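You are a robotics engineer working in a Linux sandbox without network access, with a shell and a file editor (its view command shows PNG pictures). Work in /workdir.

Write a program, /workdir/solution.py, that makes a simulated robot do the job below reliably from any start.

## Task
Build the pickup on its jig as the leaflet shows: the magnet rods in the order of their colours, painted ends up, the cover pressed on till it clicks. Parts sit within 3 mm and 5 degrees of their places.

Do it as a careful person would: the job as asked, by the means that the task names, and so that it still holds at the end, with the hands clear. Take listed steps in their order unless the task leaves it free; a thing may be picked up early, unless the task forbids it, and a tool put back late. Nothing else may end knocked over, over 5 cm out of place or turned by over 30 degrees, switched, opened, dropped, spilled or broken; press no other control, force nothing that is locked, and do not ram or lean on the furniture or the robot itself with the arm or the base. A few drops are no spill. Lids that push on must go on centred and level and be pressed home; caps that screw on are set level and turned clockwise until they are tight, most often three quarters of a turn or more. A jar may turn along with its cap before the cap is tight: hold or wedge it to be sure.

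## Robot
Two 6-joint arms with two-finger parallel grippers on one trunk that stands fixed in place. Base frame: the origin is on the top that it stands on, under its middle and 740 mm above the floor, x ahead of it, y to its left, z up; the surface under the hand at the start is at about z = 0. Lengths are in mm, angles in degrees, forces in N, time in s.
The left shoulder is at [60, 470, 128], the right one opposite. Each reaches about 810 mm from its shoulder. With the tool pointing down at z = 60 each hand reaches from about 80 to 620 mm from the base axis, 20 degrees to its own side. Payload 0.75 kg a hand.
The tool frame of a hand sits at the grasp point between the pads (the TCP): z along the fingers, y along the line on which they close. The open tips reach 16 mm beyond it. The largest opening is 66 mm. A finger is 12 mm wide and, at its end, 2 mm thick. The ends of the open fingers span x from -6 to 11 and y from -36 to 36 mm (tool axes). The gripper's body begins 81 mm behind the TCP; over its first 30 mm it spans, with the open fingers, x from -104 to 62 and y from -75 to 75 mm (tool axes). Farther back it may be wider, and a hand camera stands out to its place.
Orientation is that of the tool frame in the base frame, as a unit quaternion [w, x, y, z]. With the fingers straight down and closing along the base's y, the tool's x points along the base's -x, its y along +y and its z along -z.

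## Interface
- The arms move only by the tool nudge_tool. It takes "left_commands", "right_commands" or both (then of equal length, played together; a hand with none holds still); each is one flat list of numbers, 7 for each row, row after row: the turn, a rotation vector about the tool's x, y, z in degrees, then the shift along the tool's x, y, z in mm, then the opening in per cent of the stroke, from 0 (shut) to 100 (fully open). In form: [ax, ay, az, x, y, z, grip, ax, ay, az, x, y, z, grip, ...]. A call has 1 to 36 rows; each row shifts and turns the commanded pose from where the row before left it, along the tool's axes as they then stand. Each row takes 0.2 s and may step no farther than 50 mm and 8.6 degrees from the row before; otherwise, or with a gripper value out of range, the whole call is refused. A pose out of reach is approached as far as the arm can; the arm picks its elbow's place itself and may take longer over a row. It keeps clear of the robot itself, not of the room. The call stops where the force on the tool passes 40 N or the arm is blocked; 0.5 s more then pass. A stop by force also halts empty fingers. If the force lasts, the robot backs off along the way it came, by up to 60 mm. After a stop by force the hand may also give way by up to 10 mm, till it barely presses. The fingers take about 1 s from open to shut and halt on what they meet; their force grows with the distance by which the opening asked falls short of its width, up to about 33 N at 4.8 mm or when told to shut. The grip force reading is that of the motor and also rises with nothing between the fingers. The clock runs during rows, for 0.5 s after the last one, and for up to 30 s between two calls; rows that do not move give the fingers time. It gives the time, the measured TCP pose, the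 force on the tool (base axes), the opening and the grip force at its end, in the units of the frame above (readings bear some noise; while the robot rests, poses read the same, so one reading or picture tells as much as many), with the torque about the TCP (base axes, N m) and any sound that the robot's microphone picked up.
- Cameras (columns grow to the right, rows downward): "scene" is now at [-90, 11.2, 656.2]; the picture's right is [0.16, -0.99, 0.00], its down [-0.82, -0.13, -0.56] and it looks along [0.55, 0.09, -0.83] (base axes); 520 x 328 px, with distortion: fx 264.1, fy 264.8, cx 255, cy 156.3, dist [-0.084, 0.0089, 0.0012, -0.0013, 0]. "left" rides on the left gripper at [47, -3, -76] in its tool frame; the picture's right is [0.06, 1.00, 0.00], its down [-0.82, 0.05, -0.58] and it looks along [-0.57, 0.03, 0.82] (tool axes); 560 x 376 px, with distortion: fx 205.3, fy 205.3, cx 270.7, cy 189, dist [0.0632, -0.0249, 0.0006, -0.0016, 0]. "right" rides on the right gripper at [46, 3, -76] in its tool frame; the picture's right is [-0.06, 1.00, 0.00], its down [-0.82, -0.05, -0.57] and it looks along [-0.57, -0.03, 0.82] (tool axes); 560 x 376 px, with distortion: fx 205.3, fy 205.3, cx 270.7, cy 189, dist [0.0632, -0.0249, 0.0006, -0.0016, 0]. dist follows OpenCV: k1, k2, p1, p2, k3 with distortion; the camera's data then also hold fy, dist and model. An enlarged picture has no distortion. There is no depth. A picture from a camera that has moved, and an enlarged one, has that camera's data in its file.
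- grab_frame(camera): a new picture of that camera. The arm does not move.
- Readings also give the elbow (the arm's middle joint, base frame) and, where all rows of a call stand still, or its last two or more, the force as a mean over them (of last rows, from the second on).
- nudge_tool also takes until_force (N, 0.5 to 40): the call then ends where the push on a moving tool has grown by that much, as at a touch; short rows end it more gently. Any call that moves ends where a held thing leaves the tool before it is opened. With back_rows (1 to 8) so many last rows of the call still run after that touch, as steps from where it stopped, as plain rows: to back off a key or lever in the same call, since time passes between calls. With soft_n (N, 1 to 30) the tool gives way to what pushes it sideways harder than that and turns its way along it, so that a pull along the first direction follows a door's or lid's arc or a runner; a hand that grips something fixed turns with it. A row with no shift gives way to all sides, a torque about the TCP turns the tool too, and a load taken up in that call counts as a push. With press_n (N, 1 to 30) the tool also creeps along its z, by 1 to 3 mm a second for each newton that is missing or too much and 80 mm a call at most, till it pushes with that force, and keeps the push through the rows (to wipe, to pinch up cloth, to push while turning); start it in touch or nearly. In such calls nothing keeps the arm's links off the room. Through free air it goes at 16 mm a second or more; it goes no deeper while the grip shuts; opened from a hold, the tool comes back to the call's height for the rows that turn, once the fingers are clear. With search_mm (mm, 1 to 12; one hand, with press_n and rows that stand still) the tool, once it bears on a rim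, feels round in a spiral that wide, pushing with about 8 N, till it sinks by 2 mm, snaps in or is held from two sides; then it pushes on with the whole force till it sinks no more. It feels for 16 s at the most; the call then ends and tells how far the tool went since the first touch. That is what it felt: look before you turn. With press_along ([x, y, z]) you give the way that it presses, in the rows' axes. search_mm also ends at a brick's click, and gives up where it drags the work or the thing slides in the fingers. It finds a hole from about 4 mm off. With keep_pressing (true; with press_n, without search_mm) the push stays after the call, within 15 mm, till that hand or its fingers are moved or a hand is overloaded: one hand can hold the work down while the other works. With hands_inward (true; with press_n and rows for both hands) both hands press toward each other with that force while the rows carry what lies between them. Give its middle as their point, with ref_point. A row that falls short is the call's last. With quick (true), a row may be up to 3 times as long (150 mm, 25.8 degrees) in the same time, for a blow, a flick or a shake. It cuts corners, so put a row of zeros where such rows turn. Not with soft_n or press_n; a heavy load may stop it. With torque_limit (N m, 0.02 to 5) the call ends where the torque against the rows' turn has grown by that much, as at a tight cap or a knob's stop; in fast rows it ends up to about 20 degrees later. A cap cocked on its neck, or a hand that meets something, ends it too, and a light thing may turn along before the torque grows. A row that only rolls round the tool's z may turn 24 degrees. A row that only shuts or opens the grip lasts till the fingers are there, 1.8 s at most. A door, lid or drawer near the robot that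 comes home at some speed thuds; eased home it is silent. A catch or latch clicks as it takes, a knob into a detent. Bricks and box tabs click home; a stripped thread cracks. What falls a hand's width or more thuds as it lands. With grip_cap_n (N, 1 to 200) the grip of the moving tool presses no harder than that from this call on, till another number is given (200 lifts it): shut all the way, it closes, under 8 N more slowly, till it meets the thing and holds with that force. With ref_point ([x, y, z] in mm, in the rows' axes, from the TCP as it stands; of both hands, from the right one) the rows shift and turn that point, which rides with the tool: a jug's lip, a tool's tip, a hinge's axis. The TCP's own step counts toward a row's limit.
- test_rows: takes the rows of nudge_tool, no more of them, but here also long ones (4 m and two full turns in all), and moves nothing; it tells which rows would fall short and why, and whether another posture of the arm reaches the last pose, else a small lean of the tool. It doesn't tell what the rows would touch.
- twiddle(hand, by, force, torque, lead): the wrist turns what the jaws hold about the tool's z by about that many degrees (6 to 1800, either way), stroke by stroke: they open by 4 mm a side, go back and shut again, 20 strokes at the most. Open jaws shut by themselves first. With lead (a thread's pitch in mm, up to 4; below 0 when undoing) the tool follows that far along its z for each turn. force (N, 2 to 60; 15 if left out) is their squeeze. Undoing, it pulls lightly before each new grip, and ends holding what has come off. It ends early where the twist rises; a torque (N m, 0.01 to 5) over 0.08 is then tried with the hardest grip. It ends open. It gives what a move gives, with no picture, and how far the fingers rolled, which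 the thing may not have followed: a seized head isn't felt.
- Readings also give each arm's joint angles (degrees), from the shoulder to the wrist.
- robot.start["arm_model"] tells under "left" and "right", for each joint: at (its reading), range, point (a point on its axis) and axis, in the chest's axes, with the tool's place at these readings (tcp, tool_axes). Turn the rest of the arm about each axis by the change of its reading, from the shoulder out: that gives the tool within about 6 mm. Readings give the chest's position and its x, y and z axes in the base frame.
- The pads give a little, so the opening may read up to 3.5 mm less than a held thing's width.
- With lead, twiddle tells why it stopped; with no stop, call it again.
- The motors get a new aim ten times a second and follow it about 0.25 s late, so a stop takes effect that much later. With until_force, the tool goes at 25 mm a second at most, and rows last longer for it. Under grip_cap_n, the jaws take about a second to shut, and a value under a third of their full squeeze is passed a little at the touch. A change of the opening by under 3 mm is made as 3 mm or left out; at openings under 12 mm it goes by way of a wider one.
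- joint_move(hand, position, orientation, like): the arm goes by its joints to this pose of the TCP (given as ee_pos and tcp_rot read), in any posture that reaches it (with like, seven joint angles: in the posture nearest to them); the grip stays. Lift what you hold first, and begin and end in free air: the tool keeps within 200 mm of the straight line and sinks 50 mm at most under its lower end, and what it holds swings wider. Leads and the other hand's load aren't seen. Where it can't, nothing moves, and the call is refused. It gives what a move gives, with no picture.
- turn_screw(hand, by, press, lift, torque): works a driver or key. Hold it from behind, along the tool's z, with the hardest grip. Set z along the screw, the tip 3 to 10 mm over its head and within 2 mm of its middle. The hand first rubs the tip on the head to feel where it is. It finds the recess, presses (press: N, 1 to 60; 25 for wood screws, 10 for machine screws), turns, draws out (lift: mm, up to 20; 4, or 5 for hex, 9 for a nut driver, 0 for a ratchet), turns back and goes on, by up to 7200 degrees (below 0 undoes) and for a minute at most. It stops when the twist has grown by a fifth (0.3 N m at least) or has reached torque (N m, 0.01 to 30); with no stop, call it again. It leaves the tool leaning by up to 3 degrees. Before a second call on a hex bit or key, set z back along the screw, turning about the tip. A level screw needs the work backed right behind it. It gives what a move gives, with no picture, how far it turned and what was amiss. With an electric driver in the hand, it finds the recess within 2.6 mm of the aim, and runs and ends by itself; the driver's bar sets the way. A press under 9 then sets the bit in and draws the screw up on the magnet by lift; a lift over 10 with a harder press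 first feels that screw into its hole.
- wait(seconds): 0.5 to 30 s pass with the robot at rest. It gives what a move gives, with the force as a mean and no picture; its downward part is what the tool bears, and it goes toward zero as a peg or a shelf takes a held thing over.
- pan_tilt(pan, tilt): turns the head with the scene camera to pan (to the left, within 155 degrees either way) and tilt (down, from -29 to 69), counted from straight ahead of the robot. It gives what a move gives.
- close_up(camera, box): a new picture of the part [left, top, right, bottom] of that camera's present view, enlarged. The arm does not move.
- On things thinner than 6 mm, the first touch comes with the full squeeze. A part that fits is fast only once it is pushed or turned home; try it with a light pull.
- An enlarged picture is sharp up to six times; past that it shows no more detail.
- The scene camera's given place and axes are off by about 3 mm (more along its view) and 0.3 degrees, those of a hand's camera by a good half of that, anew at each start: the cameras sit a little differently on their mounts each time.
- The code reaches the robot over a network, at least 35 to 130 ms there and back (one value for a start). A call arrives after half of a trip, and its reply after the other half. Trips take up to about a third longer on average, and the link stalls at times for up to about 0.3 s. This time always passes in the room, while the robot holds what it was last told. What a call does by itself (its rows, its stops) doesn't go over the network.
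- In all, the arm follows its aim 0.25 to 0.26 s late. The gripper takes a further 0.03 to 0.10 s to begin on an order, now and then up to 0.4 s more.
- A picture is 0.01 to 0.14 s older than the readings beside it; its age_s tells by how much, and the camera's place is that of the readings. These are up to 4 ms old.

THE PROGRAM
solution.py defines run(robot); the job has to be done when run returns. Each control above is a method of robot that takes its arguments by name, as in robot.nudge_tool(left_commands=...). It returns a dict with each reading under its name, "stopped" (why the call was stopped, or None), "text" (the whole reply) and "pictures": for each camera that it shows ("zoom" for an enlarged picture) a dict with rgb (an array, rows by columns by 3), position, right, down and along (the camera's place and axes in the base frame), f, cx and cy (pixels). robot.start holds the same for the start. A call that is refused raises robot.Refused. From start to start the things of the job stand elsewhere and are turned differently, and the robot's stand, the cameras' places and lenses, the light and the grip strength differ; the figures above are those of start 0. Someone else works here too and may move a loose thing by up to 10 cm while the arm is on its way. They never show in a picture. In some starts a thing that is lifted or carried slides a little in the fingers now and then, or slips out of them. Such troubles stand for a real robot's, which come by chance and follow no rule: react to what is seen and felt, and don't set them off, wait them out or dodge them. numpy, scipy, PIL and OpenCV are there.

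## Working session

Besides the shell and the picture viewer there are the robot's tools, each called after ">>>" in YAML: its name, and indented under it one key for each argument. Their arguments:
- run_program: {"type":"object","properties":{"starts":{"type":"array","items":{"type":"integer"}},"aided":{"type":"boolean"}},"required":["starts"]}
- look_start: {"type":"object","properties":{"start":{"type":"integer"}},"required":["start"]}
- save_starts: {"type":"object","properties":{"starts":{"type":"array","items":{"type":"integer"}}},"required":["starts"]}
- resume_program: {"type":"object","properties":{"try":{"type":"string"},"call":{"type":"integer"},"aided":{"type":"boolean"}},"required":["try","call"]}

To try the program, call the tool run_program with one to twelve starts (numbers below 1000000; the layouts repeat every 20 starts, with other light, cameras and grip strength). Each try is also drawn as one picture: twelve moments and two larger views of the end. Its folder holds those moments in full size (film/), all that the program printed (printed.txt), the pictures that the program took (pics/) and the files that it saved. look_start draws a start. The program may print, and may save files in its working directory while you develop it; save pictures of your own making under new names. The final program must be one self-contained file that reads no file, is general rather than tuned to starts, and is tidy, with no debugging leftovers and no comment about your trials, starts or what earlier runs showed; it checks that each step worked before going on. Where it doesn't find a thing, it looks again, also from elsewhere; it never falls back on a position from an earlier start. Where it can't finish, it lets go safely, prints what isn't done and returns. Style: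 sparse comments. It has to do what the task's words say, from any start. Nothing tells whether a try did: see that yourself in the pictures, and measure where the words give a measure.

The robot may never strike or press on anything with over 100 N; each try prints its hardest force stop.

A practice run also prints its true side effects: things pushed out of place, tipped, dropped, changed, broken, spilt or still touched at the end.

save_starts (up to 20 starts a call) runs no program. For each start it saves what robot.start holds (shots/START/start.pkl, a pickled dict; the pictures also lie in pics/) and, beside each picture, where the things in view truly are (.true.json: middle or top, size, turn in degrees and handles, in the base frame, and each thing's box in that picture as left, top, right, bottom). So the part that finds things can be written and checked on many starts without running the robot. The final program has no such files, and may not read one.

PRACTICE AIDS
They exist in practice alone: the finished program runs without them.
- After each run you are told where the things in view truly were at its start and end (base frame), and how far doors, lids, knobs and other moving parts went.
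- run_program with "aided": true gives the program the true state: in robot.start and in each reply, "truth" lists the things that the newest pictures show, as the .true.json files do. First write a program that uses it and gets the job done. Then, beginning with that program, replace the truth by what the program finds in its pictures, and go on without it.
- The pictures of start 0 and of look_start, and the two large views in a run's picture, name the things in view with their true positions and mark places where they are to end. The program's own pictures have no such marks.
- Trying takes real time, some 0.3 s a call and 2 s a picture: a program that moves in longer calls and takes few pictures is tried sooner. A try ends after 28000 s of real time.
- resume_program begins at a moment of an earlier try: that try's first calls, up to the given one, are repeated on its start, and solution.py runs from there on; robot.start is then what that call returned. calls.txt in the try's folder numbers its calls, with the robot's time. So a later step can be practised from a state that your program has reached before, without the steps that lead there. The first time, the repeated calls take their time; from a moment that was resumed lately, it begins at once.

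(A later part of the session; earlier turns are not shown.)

```bash
cd /workdir && cut -c1-130 runs/014_start12/say.txt | sed -n '9,200p'
```

```text
[23 34s] plate [-0.2  -0.82 -1.02 -0.06 -0.07 -0.45] 0.75
[25 36s] plate [-0.02 -0.15  0.52 -0.02  0.05  0.03] 0.72
[26 38s]   trim [1.34 0.21] h -0.71 yaw 0.64 F [-0.4 -0.8 -2. ]
[27 39s]   trim [-0.01  0.74] h 0.82 yaw 0.6 F [-1.2  2.5 -1.9]
[28 41s]   trim [-0.44 -0.21] h -0.38 yaw 0.29 F [-1.9  2.  -1.3]
[29 41s] plate [ 0.2  -0.26 -0.14 -0.08  0.03 -0.28] 0.69
[29 41s] grasp err [ 0.9   0.31  0.01 -0.24  0.25  0.33]
[30 43s] gap 19.0
[32 45s] plate [ 0.75  1.17  0.24 -0.32 -0.49 -0.17] 0.67
[35 49s] both [ 0.06  0.1  -0.43 -0.02 -0.18  0.02] 0.61 [ 0.3   0.04  0.32  0.01  0.01 -0.01] 0.79
[37 51s] both [-0.26  0.17  0.69  0.03  0.21 -0.08] 0.52 [-0.14 -0.38  0.39  0.13 -0.02 -0.06] 0.81
[37 51s]   trim [ 0.08 -1.72] h 4.54 yaw -0.08 F [-0.2  1.3 -0.7]
[38 52s]   trim [-0.53  1.24] h 4.13 yaw -0.04 F [ 0.2 -4.1 -1. ]
[39 53s]   trim [-0.53  1.33] h 4.21 yaw -0.03 F [ 1.  -5.6 -0.2]
[40 54s]   trim [0.12 0.16] h 4.21 yaw -0.06 F [ 0.4 -1.4 -1.9]
[41 57s]   lowered [-0.19  2.14] h -7.21 F [ 0.2  0.6 -2.5] gap 19.0
[42 57s] both [-0.28 -0.2   0.96  0.09  0.35  0.04] 0.66 [ 0.11 -0.24 -0.05  0.05 -0.04 -0.03] 0.83
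[42 57s] SEAT plate 0 [-0.    0.09  2.86 -0.37  0.91  0.11]
[45 61s] plate [-0.33  0.36 -0.49 -0.    0.44  0.07] 0.71
[48 67s] bobbin [-0.12  4.29 -0.69 -0.12  0.15 -0.24] 0.69
[50 68s] bobbin [ 0.36 -0.06 -0.24 -0.11  0.03 -0.12] 0.62
[51 71s]   trim [-0.39 -0.82] h -2.43 yaw -0.06 F [-1.6  3.6 -2.9]
[52 72s]   trim [-0.35 -0.41] h 2.41 yaw -0.05 F [-3.1  4.4 -1. ]
[53 73s]   trim [ 0.16 -0.18] h -1.36 yaw -0.07 F [-4.2  7.1 -1. ]
[54 75s]   trim [-1.27  1.65] h 1.37 yaw -0.02 F [ 2.8 -4.1  0.7]
[55 76s]   trim [ 1.13 -1.14] h 0.38 yaw 0.05 F [-5.3  7.8 -2.6]
[56 76s] bobbin [-0.08  0.06  0.24  0.04  0.18 -0.  ] 0.59
[56 76s] grasp err [ 0.29 -1.67 -0.72  0.48 -0.43  0.05]
[57 78s] gap 13.2
[59 80s] bobbin [-0.02 -0.23  0.5  -0.03  0.57  0.15] 0.56
[62 86s] both [ 0.07  0.13 -0.37  0.53 -0.19  0.12] 0.64 [-0.23  0.52 -0.14 -0.12 -0.07  0.06] 0.88
[64 88s] both [ 0.1  -0.09  0.17 -0.37 -0.84 -0.13] 0.71 [ 0.14 -0.32  0.24  0.11 -0.01 -0.05] 0.87
[64 88s]   trim [ 2.51 -1.09] h 5.42 yaw 0.5 F [-0.8  3.2 -2.3]
[65 89s]   trim [1.09 0.38] h 4.28 yaw -0.15 F [-1.3  4.2 -2.3]
[66 90s]   trim [-0.87  0.28] h 4.33 yaw -0.25 F [-1.6  2.6 -2.8]
[67 91s]   trim [-1.21  0.5 ] h 4.37 yaw -0.21 F [-0.4  0.9 -1.5]
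[68 92s]   trim [-0.27  0.73] h 4.48 yaw -0.21 F [ 0.5 -2.8 -1.3]
[69 94s]   lowered [-0.38  1.42] h -6.45 F [ 1.5 -4.7 -0.3] gap 13.2
[70 94s] both [ 0.03  0.01  0.03 -0.17 -0.11  0.04] 0.69 [ 0.06 -0.26 -0.25  0.01  0.09  0.03] 0.82
[70 94s] SEAT bobbin 0 [-0.36  0.33  0.41 -0.56 -0.52  0.2 ]
[73 98s] bobbin [-0.42  1.05  0.   -0.18  0.02  0.14] 0.68
[78 108s] rod [ 0.94  3.16 -1.76  0.14  0.16  0.  ] 0.78
[80 110s] rod [ 0.26 -0.21 -0.25  0.01  0.08  0.  ] 0.8
[81 112s]   trim [-1.03  0.79] h 0.49 yaw -0.59 F [-0.3 -0.1 -1.3]
[82 112s]   trim [0.18 0.51] h 0.58 yaw -0.37 F [-1.3 -1.7 -1.1]
[83 112s] rod [ 0.6  -0.32  0.62  0.    0.06 -0.  ] 0.77
[83 112s] grasp err [ 0.34  0.17  0.23 -0.15  0.1   0.18]
[84 114s] gap 3.5
[86 117s] rod [-0.79 -0.55 -0.15 -0.52  1.23 -0.  ] 0.7
[87 117s] rod [-0.9   0.56 -0.12 -0.06 -0.17  0.  ] 0.78
[87 117s] held [ 4.66 -0.   27.07] [-0.19 -0.   -0.98] gap 3.5
[90 122s] bobbin [ 2.21  2.16  2.02  0.28  0.5  -0.09] 0.72
[91 122s] rod [-0.16  0.1  -0.3   0.33 -0.1  -0.  ] 0.78
[93 124s] bobbin [ 0.47 -0.18  0.21  0.12  0.04 -0.12] 0.59
[93 124s]   trim [ 0.7  -0.52] h 2.88 yaw 0.2 F [1.5 6.  0. ]
[94 125s]   trim [-0.43 -1.51] h 2.99 yaw 0.04 F [ 1.3  6.6 -0.6]
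[95 126s]   trim [-0.33 -1.03] h 2.98 yaw 0.03 F [1.8 9.8 0.6]
[96 127s]   trim [-0.31  1.39] h 3.08 yaw 0.02 F [ 2.3  5.9 -0.2]
[97 128s]   trim [-0.45  0.85] h 3.09 yaw 0.02 F [ 1.2  2.1 -1.4]
[98 130s]   lowered [ 0.13 -0.08] h -1.47 F [-0.6 -3.7  1.6] gap 3.5
[99 130s] bobbin [ 0.09 -0.5   0.05  0.13  0.05  0.16] 0.66
[100 130s] rod [-0.08  0.01 -0.22  0.04 -0.57  0.  ] 0.68
[100 130s] PECK red 0 [ 0.97 -0.97 -1.7 ]
[102 132s] bobbin [ 0.09 -0.01  0.16 -0.13 -0.04 -0.1 ] 0.56
[102 132s]   trim [0.97 0.23] h 1.37 yaw 0.14 F [ 1.4  5.9 -0.8]
[103 133s]   trim [-1.7  -0.33] h 6.2 yaw -0.03 F [1.9 4.8 0.3]
[104 135s]   trim [0.25 0.12] h 3.56 yaw -0.09 F [ 0.4  0.7 -0.8]
[105 137s]   lowered [0.75 0.33] h -1.62 F [-0.3 -3.8  0.3] gap 3.5
[106 137s] bobbin [ 0.36  0.1   0.14 -0.02  0.06  0.13] 0.72
[107 137s] rod [-0.13  0.11 -0.32  0.43 -0.26 -0.  ] 0.55
[107 137s] PECK red 1 [ 0.95 -2.06 -1.96]
[109 138s] bobbin [ 0.04  0.02  0.17  0.03  0.11 -0.02] 0.72
[109 138s]   trim [2.14 0.78] h 2.55 yaw 0.07 F [ 1.2  5.9 -1.6]
[110 139s]   trim [-0.47 -0.98] h 2.3 yaw 0.0 F [2.4 8.2 0.1]
[111 141s]   trim [-0.17  0.43] h 2.74 yaw -0.1 F [ 0.4  3.9 -1.4]
[112 143s]   lowered [-1.09 -1.33] h -2.26 F [1.8 8.5 1.7] gap 3.5
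[113 143s] bobbin [-0.06 -0.1  -0.23 -0.   -0.01  0.  ] 0.64
[114 143s] rod [ 0.23 -0.01 -0.29 -0.04 -1.65  0.  ] 0.68
[114 143s] PECK red 2 [-0.02 -0.16 -2.25]
[116 145s] bobbin [ 0.05 -0.04 -0.34  0.09 -0.05 -0.01] 0.57
[116 145s]   trim [0.2 0.6] h 1.45 yaw 0.11 F [ 2.1  5.  -1.3]
[117 146s]   trim [-0.87 -0.51] h 5.98 yaw -0.03 F [ 1.1  2.3 -1.5]
[118 148s]   trim [0.34 0.79] h 2.28 yaw -0.04 F [-0.1  1.  -2.1]
[119 149s]   trim [-1.27 -1.09] h 6.58 yaw -0.07 F [2.  4.6 0. ]
[120 150s]   trim [0.58 1.17] h 4.95 yaw -0.04 F [-0.2 -3.9 -0.6]
[121 153s]   lowered [0.72 0.3 ] h -1.22 F [-0.8 -4.   1.2] gap 3.5
[122 153s] bobbin [ 0.17 -0.27  0.06  0.17 -0.04 -0.06] 0.63
[123 153s] rod [-0.03 -0.11 -0.14 -0.33 -0.05 -0.  ] 0.72
[123 153s] PECK red 3 [ 1.11 -1.83 -1.66]
[125 154s] bobbin [ 0.28  0.21  0.07 -0.15  0.1   0.01] 0.7
[125 154s]   trim [ 2.23 -0.18] h 2.3 yaw 0.17 F [2.2 5.5 0.3]
[126 156s]   trim [-0.47 -0.51] h 3.91 yaw 0.3 F [1.  4.3 0.9]
[127 157s]   trim [-0.43  0.15] h 4.02 yaw 0.29 F [ 0.4  1.4 -0.9]
[128 159s]   lowered [-0.98 -1.1 ] h -2.28 F [-0.5  0.2 -0.9] gap 3.5
[129 159s] bobbin [ 0.2  -0.2   0.28 -0.09  0.1   0.1 ] 0.75
[130 159s] rod [-0.14 -0.05 -0.24  0.24  0.03  0.  ] 0.72
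[130 159s] PECK red 4 [-0.22 -0.37 -2.63]
[134 164s] bobbin [-1.46  0.57 -0.54  0.15  0.15 -0.02] 0.68
[137 168s] rod [-0.09  3.69 -0.3   0.03 -0.08  0.  ] 0.81
[139 170s] rod [ 0.43 -0.43  0.05  0.09  0.04  0.  ] 0.75
[140 172s]   trim [1.21 0.3 ] h 0.25 yaw 0.32 F [ 0.6  3.1 -1.5]
[141 172s]   trim [ 0.8  -0.43] h 0.3 yaw 0.28 F [ 0.5  4.5 -1.3]
[142 173s]   trim [-0.69 -0.89] h 0.25 yaw 0.2 F [ 1.3  3.1 -1.3]
[143 174s]   trim [-0.71 -0.69] h 0.19 yaw 0.17 F [ 2.   4.3 -1.2]
[144 175s]   trim [-0.6  -0.58] h 0.21 yaw 0.19 F [ 2.   3.2 -1.1]
[145 175s] rod [-1.16 -0.   -1.49  0.03  0.37  0.  ] 0.59
[145 175s] grasp err [ 0.67  0.51 -1.59  0.14  0.14 -0.38]
[146 177s] gap 3.8
[148 180s] rod [ 0.14 -0.57  0.34 -0.11  0.67  0.  ] 0.75
[149 180s] rod [ 0.01 -0.03 -0.09  0.21  0.15  0.  ] 0.25
[149 180s] held [ 5.31  0.6  29.66] [-0.19  0.   -0.98] gap 3.8
[152 183s] bobbin [ 3.05  1.28  1.86  0.22  0.33 -0.17] 0.66
[153 183s] rod [-0.14 -0.36  0.04 -0.61  0.16  0.  ] 0.2
[155 186s] bobbin [ 0.3  -0.28  0.72  0.13  0.24  0.03] 0.59
[155 186s]   trim [ 0.51 -1.03] h 1.18 yaw 0.03 F [ 3.3 10.6 -0.6]
[156 187s]   trim [-1.55 -0.15] h 6.29 yaw -0.18 F [ 0.1 -1.1 -0.2]
[157 188s]   trim [-0.03  1.4 ] h 2.42 yaw -0.07 F [-1.3 -2.5 -2.6]
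[158 190s]   trim [-0.19 -1.33] h 3.98 yaw -0.14 F [ 0.  -0.2 -1.3]
[159 191s]   trim [ 0.11 -0.63] h 4.1 yaw -0.06 F [0.3 0.9 0.6]
[160 193s]   lowered [ 0.18 -1.06] h -4.17 F [ 0.7  3.9 -0.1] gap 3.8
[161 193s] bobbin [ 0.15 -0.12 -0.26 -0.01  0.11 -0.05] 0.64
[162 193s] rod [ 0.23 -0.06 -0.18  0.12  0.02  0.  ] 0.1
[162 193s] PECK yellow 0 [ 0.34 -1.64 -4.04]
[166 198s] bobbin [-0.74  0.64 -0.29  0.16  0.31  0.13] 0.65
[169 203s] rod [-2.16  3.78  0.01 -0.01  0.05  0.  ] 0.39
[171 205s] rod [-0.39 -0.44 -0.56 -0.07  0.13 -0.  ] 0.36
[172 207s]   trim [-0.98 -0.89] h -0.55 yaw -0.1 F [-0.5  0.6 -1. ]
[173 208s]   trim [-0.97 -0.91] h -0.55 yaw -0.09 F [ 2.1  2.2 -1.4]
[174 208s]   trim [0.22 0.13] h -0.5 yaw 0.04 F [-0.5  2.3 -2.2]
[175 208s] rod [-0.49  0.04 -0.19  0.06  0.19 -0.  ] 0.36
[175 208s] grasp err [ 1.78  1.11  0.18 -0.38  0.55 -0.05]
[176 210s] gap 3.5
[178 213s] rod [-0.07 -0.77  0.08 -0.24 -1.    0.  ] 0.25
[179 213s] rod [ 0.05  0.2   0.05  0.85 -0.27  0.  ] 0.25
[179 213s] held [ 4.54  0.57 29.45] [-0.22  0.01 -0.98] gap 3.5
[182 217s] bobbin [ 3.47  1.2   2.46  0.27  0.3  -0.06] 0.6
[183 217s] rod [ 0.12  0.03 -0.12 -0.12 -0.43  0.  ] 0.15
[185 219s] bobbin [ 0.46 -0.43  0.2   0.24  0.24 -0.16] 0.58
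[185 219s]   trim [ 0.75 -0.09] h 5.31 yaw 0.39 F [ 0.2 -0.3 -0.1]
[186 220s]   trim [-1.23 -2.01] h 4.89 yaw 0.23 F [0.6 6.1 0. ]
[187 222s]   trim [0.16 0.2 ] h 4.12 yaw 0.2 F [-0.3  0.2  0.1]
[188 224s]   lowered [ 0.39 -0.55] h -2.35 F [0.8 1.7 1.3] gap 3.5
[189 224s] bobbin [ 0.01 -0.32  0.06 -0.08  0.17 -0.02] 0.6
[190 224s] rod [-0.03 -0.06 -0.11 -0.08 -0.24  0.  ] 0.2
[190 224s] PECK blue 0 [ 0.63 -1.36 -2.42]
[192 226s] bobbin [ 0.06  0.13  0.05 -0.11  0.47 -0.25] 0.57
[192 226s]   trim [0.48 0.49] h 3.59 yaw 0.66 F [2.7 5.7 1.5]
[193 227s]   trim [-0.78 -0.3 ] h 3.97 yaw 0.55 F [1.4 3.2 0.1]
[194 228s]   trim [-0.78 -0.3 ] h 3.97 yaw 0.55 F [1.2 3.5 1.2]
[195 228s]   trim [ 0.23 -0.49] h 3.61 yaw 0.53 F [ 0.   3.  -0.2]
[196 229s]   trim [0.23 0.58] h 3.62 yaw 0.55 F [ 1.  -0.5 -1.1]
[197 232s]   lowered [0.41 0.66] h -2.11 F [-2.9 -5.1 -0.5] gap 3.5
[198 232s] bobbin [ 0.05 -0.1  -0.07 -0.11  0.47  0.07] 0.61
[199 232s] rod [-0.14 -0.03 -0.04 -0.16  0.59  0.  ] 0.28
[199 232s] PECK blue 1 [ 1.71 -1.9  -2.73]
[203 236s] bobbin [-0.98  0.57 -0.43  0.3  -0.14  0.28] 0.64
```

```bash
cd /workdir; wc -l src/*.py; ls runs
```

```text
   70 src/a_geo.py
  206 src/b_arm.py
  186 src/c_vis.py
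   55 src/d_parts.py
   46 src/dev.py
  213 src/x_try1.py
  776 total
002_start1
003_start0
004_start0
004_start1
004_start2
004_start3
004_start4
004_start5
004_start6
004_start7
004_start8
004_start9
005_start10
005_start11
005_start12
005_start13
005_start14
005_start15
005_start16
005_start17
005_start18
005_start19
005_start20
005_start27
006_start0
007_start0
008_start0
008_start11
009_start0
009_start12
010_start0
010_start10
010_start11
010_start12
011_start12
012_start12
013_start12
013_start16
014_start12
014_start16
```

```bash
cd /workdir; cat src/a_geo.py src/b_arm.py
```

```text
"""Builds a single-coil pickup on its jig: plate, bobbin, six magnet rods, cover."""
import cv2
import numpy as np
from scipy.optimize import least_squares
from scipy.spatial.transform import Rotation


# ---------------------------------------------------------------- geometry (mm, degrees)

def rot(v):
    return cv2.Rodrigues(np.radians(np.asarray(v, float)))[0]


def rotvec(R):
    return Rotation.from_matrix(R).as_rotvec(degrees=True)


def frame(R=np.eye(3), p=(0, 0, 0)):
    M = np.eye(4)
    M[:3, :3], M[:3, 3] = R, p
    return M


def shift(x=0., y=0., z=0.):
    return frame(p=(x, y, z))


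def turn(x=0., y=0., z=0.):
    return frame(rot((x, y, z)))


def twist(v):
    return frame(rot(v[3:]), v[:3])


def untwist(M):
    return np.r_[M[:3, 3], rotvec(M[:3, :3])]


def inv(M):
    return frame(M[:3, :3].T, -M[:3, :3].T @ M[:3, 3])


def at(M, P):
    return np.asarray(P, float) @ M[:3, :3].T + M[:3, 3]


def norm(v):
    return np.linalg.norm(v, axis=-1)


def unit(v):
    return v / np.maximum(norm(v), 1e-9)[..., None]


def heading(M):
    return np.degrees(np.arctan2(M[1, 0], M[0, 0]))


def lean(M):
    return np.degrees(np.arccos(np.clip(M[2, 2], -1, 1)))


def level(M):
    return shift(*M[:3, 3]) @ turn(z=heading(M))


class Failed(Exception):
    pass


# ---------------------------------------------------------------- arms

JOINTS = [0, 1, 3, 4, 5, 6]                       # the third reading is no joint
FINGER = np.array([[18.3, 22.3, -31.6], [8.8, 1.7, 15.8], [8.8, 0, 15.8], [-1.2, 0, 15.8], [-26.8, 7, -56.6]])
TIP = np.array([3.8, 0, 15.8])                    # middle of the fingertips in the tool frame
STROKE = 66.
LEAD = np.array([[-.3, -.3, -1.2, 0, -.2, -.3],    # aim less position of a joint that runs backward
                 [.3, -.3, -.05, .1, .1, .35]])    # and forward
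STILL = np.array([.04, .04, .08, .02, .02, .1])   # smaller steps are not worth taking
STIFFNESS = np.array([1.3, 2.7, 3.5, .65, .65, .2])  # N m per degree


class Chain:
    def __init__(self, start, hand):
        model = start['arm_model'][hand]
        chest = frame(np.array(start['chest axes']).T, start['chest position'])
        self.zero = np.array(model['at'])[JOINTS]
        self.range = np.array(model['range'])[JOINTS]
        self.points = at(chest, np.array(model['point'])[JOINTS])
        self.axes = unit(np.array(model['axis'])[JOINTS] @ chest[:3, :3].T)
        self.tool = frame(rot(rotvec(chest[:3, :3] @ np.array(model['tool_axes']).T)), at(chest, model['tcp']))

    def walk(self, q):
        M, points, axes = np.eye(4), [], []
        for p, a, angle in zip(self.points, self.axes, q - self.zero):
            points.append(at(M, p))
            axes.append(M[:3, :3] @ a)
            R = rot(a * angle)
            M = M @ frame(R, p - R @ p)
        return M @ self.tool, np.array(points), np.array(axes)

    def fk(self, q):
        return self.walk(q)[0]

    def jacobian(self, q, point=(0, 0, 0)):
        M, points, axes = self.walk(q)
        return M, np.vstack([np.radians(np.cross(axes, at(M, point) - points).T), axes.T])

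    def ik(self, goal, q):
        for _ in range(30):
            M, J = self.jacobian(q)
            error = np.r_[goal[:3, 3] - M[:3, 3], rotvec(goal[:3, :3] @ M[:3, :3].T)]
            if np.abs(error).max() < 1e-3:
                return q
            step = np.linalg.lstsq(J, error, rcond=None)[0]
            q = q + step * min(1, 15 / np.abs(step).max())
        return None

    def posture(self, goal):
        """The elbow-up joint angles for a pose of the hand, or None."""
        q = np.array([self.zero[0], 10, 75, 0, 95, 0.])
        bearing = [np.angle(complex(*(M[:2, 3] - self.points[0, :2])), deg=True) for M in (self.fk(q), goal)]
        q[0] += (bearing[1] - bearing[0]) * self.axes[0, 2]
        M, _, axes = self.walk(q)
        q[5] += (heading(goal) - heading(M)) * np.sign(axes[5, 2])
        q = self.ik(goal, q)
        if q is None:
            return None
        q[5] = (q[5] + 180) % 360 - 180
        return q if q[2] > 15 and ((q > self.range[:, 0] + 2) & (q < self.range[:, 1] - 2)).all() else None


def tool_reading(reply, hand):
    return frame(Rotation.from_quat(np.roll(reply[hand + '_tcp_rot'], -1)).as_matrix(), reply[hand + '_ee_pos'])


class Arm:
    """One arm. Poses given to it and by it are true ones; self.q and self.aim are in the motors' own terms."""

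    def __init__(self, robot, hand):
        self.robot, self.hand = robot, hand
        self.side = 1 if hand == 'left' else -1
        self.chain = Chain(robot.start, hand)
        self.offset = np.zeros(6)
        self.lens = robot.start['pictures'][hand]
        self.given_mount = inv(tool_reading(robot.start, hand)) @ View(self.lens).cam
        self.mount = self.given_mount
        self.learned = np.zeros((2, 6))
        self.opening = 100.
        self.read(robot.start)
        self.aim = self.q.copy()

    def read(self, reply):
        joints = np.array(reply[self.hand + '_joint angles'])[JOINTS]
        precise = self.chain.ik(tool_reading(reply, self.hand), joints)
        self.q = joints if precise is None else precise
        self.gap = reply[self.hand + '_finger_gap']
        self.force = np.array(reply[self.hand + '_contact_force'])
        self.text = reply.get('text', '')

    def pose(self):
        return self.chain.fk(self.q + self.offset)

    def anchor(self, goal):
        """An absolute move, after which the commanded pose is known exactly."""
        q = self.chain.posture(goal)
        self.read(self.robot.joint_move(
            hand=self.hand, position=goal[:3, 3].tolist(), like=np.insert(q, 2, 0).tolist(),
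            orientation=np.roll(Rotation.from_matrix(goal[:3, :3]).as_quat(), 1).tolist()))
        self.aim = q

    def play(self, aims, **options):
        """Sends joint aims as rows; False if the arm was stopped on the way."""
        steps, previous = [], self.aim
        for q in aims:
            step = untwist(inv(self.chain.fk(previous)) @ self.chain.fk(q))
            count = int(max(norm(step[:3]) / 44, norm(step[3:]) / 7.8)) + 1
            steps += [previous + (q - previous) * (k + 1) / count for k in range(count)]
            previous = q
        for first in range(0, len(steps), 36):
            poses = [self.chain.fk(q) for q in [self.aim] + steps[first:first + 36]]
            rows = [[*np.roll(untwist(inv(a) @ b), 3), self.opening] for a, b in zip(poses, poses[1:])]
            reply = self.robot.nudge_tool(**{self.hand + '_commands': np.ravel(rows).tolist()}, **options)
            self.read(reply)
            self.aim = steps[first:first + 36][-1]
            if reply['stopped'] or 'out of reach' in self.text:
                self.aim = self.q.copy()
                return False
        return True

    def lead(self, q):
        points = self.chain.walk(q)[1]
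        lead = LEAD + self.learned
        lead[0, 1] -= norm(points[[2, 4], :2] - points[0, :2]) @ [.002, .0027]   # the shoulder's friction grows with its load
        return lead

    def follow(self, path, joints=range(6), rest=None, free=True):
        """Runs joints along a path with a lead for friction, then eases their motors so that nothing creeps."""
        start, used = self.q, np.isin(np.arange(6), joints)
        rest = self.aim if rest is None else rest
        aims, way, mark = [], np.zeros(6), start
        for q in path:
            moved = np.abs(q - mark) > STILL
            way, mark = np.where(moved, np.sign(q - mark), way), np.where(moved, q, mark)
            lead = self.lead(q)
            aims.append(np.where(used, q + lead.mean(0) + way * (lead[1] - lead[0]) / 2, rest))
        done = self.play(aims + [aims[-1]] * 2 + [np.where(used, path[-1] + lead.mean(0), rest)])
        if done and free:
            miss = np.clip(path[-1] - self.q, -.6, .6) * used * (np.abs(self.q - start) > 3 * STILL) * (way != 0)
            self.learned += np.where(way == np.array([[-1], [1]]), 1, .4) * miss * [.4, .5, .35, .2, .2, .4]
        return done

    def path_to(self, goal, step):
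        start, end = self.q + self.offset, self.chain.posture(goal)
        if end is None:
            raise Failed(f'a pose is out of the {self.hand} arm\'s reach')
        origin = self.pose()[:3, 3]
        count = int(max(norm(goal[:3, 3] - origin) / step, np.abs(end - start).max() / 7)) + 1
        path = []
        for s in (np.arange(count) + 1) / count:
            seed = start + s * (end - start)
            q = self.chain.ik(frame(self.chain.fk(seed)[:3, :3], origin + s * (goal[:3, 3] - origin)), seed)
            path.append((seed if q is None else q) - self.offset)
        return path

    def move(self, goal, step=25., free=True):
        return self.follow(self.path_to(goal, step), free=free)

    def above(self, goal, point, height):
        """The pose from which the shoulder alone lowers a point of the tool by that height to the goal."""
        q = self.chain.posture(goal)
        if q is None:
            raise Failed(f'a pose is out of the {self.hand} arm\'s reach')
        return self.chain.fk(q + np.eye(6)[1] * height / self.chain.jacobian(q, point)[1][2, 1])

    def correction(self, goal, point):
        """Steps of shoulder and wrist that bring a point of the tool to its goal, and the sideways miss they mend."""
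        M, J = self.chain.jacobian(self.q + self.offset, point)
        error = np.r_[at(goal, point) - at(M, point), rotvec(goal[:3, :3] @ M[:3, :3].T)[2]]
        step = np.zeros(6)
        step[[1, 3, 4, 5]] = np.linalg.solve(J[np.ix_([0, 1, 2, 5], [1, 3, 4, 5])], error)
        return step, J[:2, 3:] @ step[3:], J[2, 1]

    def grip(self, width, **options):
        self.opening = float(np.clip(width / STROKE * 100, 0, 100))
        return self.play([self.aim] * 3, **options)

    def look(self, points=None, margin=0.):
        """A close-up round some points, or the whole picture."""
        if points is None:
            picture = self.robot.grab_frame(camera=self.hand)['pictures'][self.hand]
        else:
            box = zoom_box(self.lens, at(inv(self.pose() @ self.mount), points), margin)
            picture = self.robot.close_up(camera=self.hand, box=box)['pictures']['zoom']
        view = View(picture)
        q = self.chain.ik(view.cam @ inv(self.given_mount), self.q)
        view.q = self.q = self.q if q is None else q
        view.tool = self.pose()
        view.cam = view.tool @ self.mount
        view.hide_fingers(view.tool, self.gap)
        return view


def zoom_box(lens, points, margin):
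    """The box of a camera's picture that holds points given in its own axes, with a margin in mm."""
    size = np.array(lens['rgb'].shape[1::-1], float)
    points = np.atleast_2d(points)
    depth = np.maximum(points[:, 2:], 20.)
    uv = np.clip(points[:, :2] / depth, -2, 2) * lens['f'] + [lens['cx'], lens['cy']]
    pad = margin * lens['f'] / depth
    low, high = np.clip((uv - pad).min(0), 0, size), np.clip((uv + pad).max(0), 0, size)
    half = size / 2 * max(((high - low) / size).max(), 1 / 6)
    middle = np.clip((low + high) / 2, half, size - half)
    return np.r_[middle - half, middle + half].tolist()
```

```bash
cd /workdir; cat src/c_vis.py src/d_parts.py
```

```text
# ---------------------------------------------------------------- edge models

def outline(length, width, radius, counts=(24, 6, 4), centre=(0, 0)):
    points, normals = [], []
    for side in (1, -1):
        for t in (np.arange(counts[0]) + .5) / counts[0] * 2 - 1:
            points.append([t * (length / 2 - radius - .5), side * width / 2])
            normals.append([0, side])
        for t in (np.arange(counts[1]) + .5) / max(counts[1], 1) * 2 - 1:
            points.append([side * length / 2, t * max(width / 2 - radius - .5, .3)])
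            normals.append([side, 0])
    for d in arc(0, 0, 1, 4 * counts[2])[1]:
        points.append(np.sign(d) * [length / 2 - radius, width / 2 - radius] + radius * d)
        normals.append(d)
    return np.array(points) + centre, np.array(normals, float)


def arc(x, y, radius, count=16, start=0., end=360.):
    a = np.radians(start + (np.arange(count) + .5) / max(count, 1) * (end - start))
    normals = np.c_[np.cos(a), np.sin(a)]
    return normals * radius + [x, y], normals


def rim(curve, profile, hole=False, polarity=0):
    """Edge samples of a plane curve swept along a profile of (offset, z); the outermost one in the picture counts."""
    points, normals = curve
    count = len(points)
    profile = (list(profile) + [profile[-1]] * 4)[:4]
    out = np.c_[normals, np.zeros(count)]
    return dict(P=np.stack([np.c_[points + normals * o, np.full(count, z)] for o, z in profile], 1), N=out,
                T=np.cross([0, 0, 1], out), side=np.full(count, -1 if hole else 1), pol=np.full(count, polarity))


def line(a, b, count, out, polarity=0):
    a, b = np.array(a, float), np.array(b, float)
    points = a + (b - a) * ((np.arange(count) + .5) / count)[:, None]
    return dict(P=np.repeat(points[:, None], 4, 1), N=np.tile(np.array(out, float), (count, 1)),
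                T=np.tile(unit(b - a), (count, 1)), side=np.ones(count), pol=np.full(count, polarity))


def join(*models):
    return {key: np.concatenate([m[key] for m in models]) for key in models[0]}


def finger_corners(gap, side):
    return (FINGER + [0, gap / 2, 0]) * [1, side, 1]


def finger_model(gap):
    edges = []
    for side in (1, -1):
        outer, edge, front, back, heel = finger_corners(gap, side)
        edges += [line(front + .1 * (back - front), back - .1 * (back - front), 10, (0, -side, 0), 1),
                  line(back + .03 * (heel - back), back + .5 * (heel - back), 14, (0, -side, 0), 1),
                  line(edge + .03 * (outer - edge), edge + .5 * (outer - edge), 14, (1, 0, 0), 1)]
    return join(*edges)


# ---------------------------------------------------------------- pictures

class View:
    """An undistorted picture with its camera's pose and the regions that the fingers hide."""

    def __init__(self, picture):
        self.rgb, self.f = picture['rgb'], picture['f']
        self.centre = np.array([picture['cx'], picture['cy']])
        if picture.get('dist') is not None:
            lens = np.array([[self.f, 0, picture['cx']], [0, picture['fy'], picture['cy']], [0, 0, 1]])
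            square = lens.copy()
            square[1, 1] = self.f
            self.rgb = cv2.undistort(self.rgb, lens, np.array(picture['dist'], float), None, square)
        U, _, V = np.linalg.svd(np.array([picture[k] for k in ('right', 'down', 'along')], float).T)
        self.cam = frame(U @ V, picture['position'])
        self.img = cv2.GaussianBlur(self.rgb.astype(np.float32), (0, 0), .7)
        self.size = np.array(self.rgb.shape[1::-1])
        self.hidden = np.zeros(self.rgb.shape[:2], np.uint8)
        self.blocks = []

    def project(self, P):
        Q = at(inv(self.cam), P)
        return Q[..., :2] / np.maximum(Q[..., 2:], 1.) * self.f + self.centre

    def ray(self, uv):
        d = (np.asarray(uv, float) - self.centre) / self.f
        return np.concatenate([d, np.ones(d.shape[:-1] + (1,))], -1) @ self.cam[:3, :3].T

    def on_plane(self, uv, z):
        d = self.ray(uv)
        return self.cam[:3, 3] + d * (z - self.cam[2, 3]) / np.minimum(d[..., 2:], -1e-3)

    def scale(self, P):
        return self.f / np.maximum(at(inv(self.cam), P)[..., 2], 1.)

    def sample(self, uv, img=None):
        uv = uv.astype(np.float32)
        return cv2.remap(self.img if img is None else img, uv[..., 0], uv[..., 1], cv2.INTER_CUBIC,
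                         borderMode=cv2.BORDER_REPLICATE)

    def hide_fingers(self, tool, gap):
        for side in (1, -1):
            uv = self.project(at(tool, finger_corners(gap, side)))
            far = [uv[4] + 20 * (uv[4] - uv[3]), uv[0] + 20 * (uv[0] - uv[1])]
            cv2.fillPoly(self.hidden, [np.vstack([uv, far]).round().astype(np.int32)], 1)
        self.hidden = cv2.dilate(self.hidden, np.ones((7, 7), np.uint8))

    def shows(self, uv):
        ij = np.clip(uv, 0, self.size - 1).astype(int)
        return ((uv > 3) & (uv < self.size - 4)).all(-1) & (self.hidden[ij[..., 1], ij[..., 0]] == 0)

    def blocked(self, P, blocks):
        """Which points lie behind one of the boxes (pose, low corner, high corner)."""
        behind = np.zeros(len(P), bool)
        for M, low, high in blocks:
            eye = at(inv(M), self.cam[:3, 3])
            d = at(inv(M), P) - eye + 1e-9
            t = np.sort([(np.array(low) - eye) / d, (np.array(high) - eye) / d], axis=0)
            enter, leave = t[0].max(1), t[1].min(1)
            behind |= (enter < leave) & (enter > 0) & (enter < .99)
        return behind

    def layout(self, model, M, own=()):
        """Where the model's edges should lie: model points, pixels, normals, visibility."""
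        P = at(M, model['P'])
        uv = self.project(P)
        along = self.project(P[:, 0] + .1 * model['T'] @ M[:3, :3].T) - uv[:, 0]
        out = self.project(P[:, 0] + .1 * model['N'] @ M[:3, :3].T) - uv[:, 0]
        n = unit(np.c_[along[:, 1], -along[:, 0]])
        n *= np.where((n * out).sum(1) < 0, -1, 1)[:, None]
        pick = np.arange(len(n)), np.argmax((uv * n[:, None]).sum(2) * model['side'][:, None], 1)
        seen = self.shows(uv[pick]) & ~self.blocked(P[pick], self.blocks + [(M, *box) for box in own])
        return model['P'][pick], uv[pick], n, seen

    def edges(self, uv, n, polarity, reach):
        """Distance along each normal to the most likely edge."""
        s = np.arange(-reach - 1, reach + 1.01, .5)
        profile = self.sample(uv[:, None] + s[None, :, None] * n[:, None])
        step, s = profile[:, 2:] - profile[:, :-2], s[1:-1]
        power = np.where(polarity[:, None] * step.sum(2) < 0, 0, norm(step))
        k = np.clip(np.argmax(power * np.exp(-.5 * (s / reach) ** 2), 1), 1, len(s) - 2)
        a, b, c = (power[np.arange(len(k)), k + d] for d in (-1, 0, 1))
        found = (b >= a) & (b >= c) & (b > 2.5)
        return np.where(found, s[k] + .25 * (a - c) / np.minimum(a - 2 * b + c, -1e-6), 0), found


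def fit(view, model, M, sigma, own=(), reaches=(8, 6, 4, 3, 2, 2), prior=None):
    """Moves the pose till the model's edges lie on the picture's; gives the share of edges that agree."""
    prior = M if prior is None else prior
    stiffness = 1 / np.array(sigma, float) ** 2
    for reach in reaches:
        P, uv, n, seen = view.layout(model, M, own)
        d, found = view.edges(uv, n, model['pol'], reach)
        use = seen & found
        P, target, n = P[use], (uv + d[:, None] * n)[use], n[use]
        for _ in range(4):
            C = inv(view.cam) @ M
            Q = at(C, P)
            r = ((target - view.project(at(M, P))) * n).sum(1)
            g = np.c_[n, -(n * Q[:, :2]).sum(1) / Q[:, 2]] * (view.f / Q[:, 2:]) @ C[:3, :3]
            J = np.c_[g, np.radians(np.cross(P, g))]
            w = 1 / (1 + (r / max(.5, reach / 4)) ** 2) ** 2
            M = M @ twist(np.linalg.solve(J.T @ (J * w[:, None]) + np.diag(stiffness),
                                          J.T @ (w * r) + stiffness * untwist(inv(M) @ prior)))
    return M, (np.abs(r) < 1).sum() / max(seen.sum(), .2 * len(seen))


def slide(view, model, poses, radius, own=(), step=3):
    """Slides each candidate pose across the picture to where the edge directions match best."""
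    small = cv2.GaussianBlur(view.img, (0, 0), step * .5)[::step, ::step]
    gx, gy = (cv2.Sobel(small, cv2.CV_32F, *d, scale=.125) for d in ((1, 0), (0, 1)))
    energy = ((gx * gx + gy * gy).sum(2) + 25) * (1 + 99. * view.hidden[::step, ::step])
    r = max(int(radius / step), 1)
    a, b = (np.pad(cv2.GaussianBlur(x.sum(2) / energy, (0, 0), .8), 2 * r + 1) for x in (gx * gx - gy * gy, 2 * gx * gy))
    best = -np.inf, None
    for M in poses:
        _, uv, n, seen = view.layout(model, M, own)
        score = np.zeros((2 * r + 1, 2 * r + 1))
        for (i, j), (nx, ny) in zip((uv[seen] / step).round().astype(int) + r + 1, n[seen]):
            window = np.s_[j:j + 2 * r + 1, i:i + 2 * r + 1]
            score += (nx * nx - ny * ny) * a[window] + 2 * nx * ny * b[window]
        j, i = np.unravel_index(score.argmax(), score.shape)
        if score[j, i] > best[0]:
            offset = view.cam[:3, :2] @ [i - r, j - r] * step / view.scale(M[:3, 3])
            best = score[j, i], shift(*offset) @ M
    return best[1]


# ---------------------------------------------------------------- the parts
# Own axes: x along the length, the tab and the red stripe at -y, z up from the underside.
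# The jig's z counts from the top of its bar; a rod's from its unpainted end.

BAR = 26.                                         # height of the jig's bar over the board
BOARD = 9.
PINS = (-39., 39.)
HOLES = (np.arange(6) - 2.5) * 10.4
ROD_RADIUS = 2.5
ROD_LENGTH = dict(red=18., yellow=19.5, blue=21.)


class Part:
    def __init__(self, name, edges, low, high, own=()):
        self.name, self.edges, self.low, self.high, self.own = name, edges, np.array(low), np.array(high), own
        self.corners = np.array([[x, y, z] for x in (low[0], high[0]) for y in (low[1], high[1]) for z in (low[2], high[2])])


JIG = Part('jig', join(
    rim(outline(124, 80, 3, (24, 16, 0)), [(-1.5, -12), (-.44, -12.44), (0, -13.5), (0, -25)]),
    rim(outline(60, 6, 0, (20, 5, 0), (0, -33)), [(0, -11.9)]),
    rim(outline(93.6, 18, 1, (24, 8, 0)), [(-.15, -.15)]),
    *[rim(arc(x, 0, 1.5, 10), [(0, 1), (0, 5.8), (-1, 8.3)]) for x in PINS]), (-62, -40, -25), (62, 40, 8))
PLATE = Part('plate', join(
    rim(outline(88, 20, 5), [(-.3, 2), (0, 1.7), (0, .3), (-.3, 0)]),
    *[rim(arc(x, 0, 2.1), [(.2, 2), (0, 1.8), (0, .2), (.2, 0)], True) for x in PINS]), (-44, -10, 0), (44, 10, 2))
BOBBIN = Part('bobbin', join(
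    rim(outline(88, 20, 5), [(0, 2), (0, 0)]),
    rim(outline(66, 14.4, 5.5), [(0, 15)]),
    rim(arc(0, 14.6, 35.6, 24, 240, 300), [(0, 2), (0, 0)]),
    *[rim(arc(x, 0, 1.9), [(0, 2), (0, 0)], True) for x in PINS],
    *[rim(arc(x, 0, 2.8), [(0, 15), (0, 13.5)], True, 1) for x in HOLES],
    *[rim(arc(x, -16.1, 2), [(0, 2.3)], polarity=-1) for x in (-6, 6)]), (-44, -21, 0), (44, 10, 15),
    [((-33, -7.6, 2.5), (33, 7.6, 13)), ((-24, -12, -1), (24, -9, 3.2))])
COVER = Part('cover', join(
    rim(outline(71, 19, 7.5), [(-.3, 14), (0, 13.7), (0, 0)]),
    *[rim(arc(x, 0, 3.1), [(0, 13.9), (0, 13)], True, 1) for x in HOLES]), (-35.5, -9.5, 0), (35.5, 9.5, 14))


def rod_model(length, eye, sides=True):
    """The edges of a rod as seen from a point given in the rod's own axes."""
    facing = np.degrees(np.arctan2(eye[1], eye[0]))
    edges = [rim(arc(0, 0, ROD_RADIUS, 28), [(0, length - .2), (0, length - 4)]),
             rim(arc(0, 0, ROD_RADIUS, 12, facing - 60, facing + 60), [(-.4, 0), (0, .4)])]
    if sides:
        for point, normal in zip(*arc(0, 0, ROD_RADIUS, 2, facing - 180, facing + 180)):
            edges.append(line([*point, 1], [*point, length - 1], 12, [*normal, 0]))
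    return join(*edges)


def grasp(height, tilt, x=0.):
    """The tool's pose in a part's axes: fingertips at that height, the hand leaning to +x by tilt."""
    return shift(x, 0, height) @ turn(y=tilt) @ turn(x=180) @ shift(*-TIP)
```

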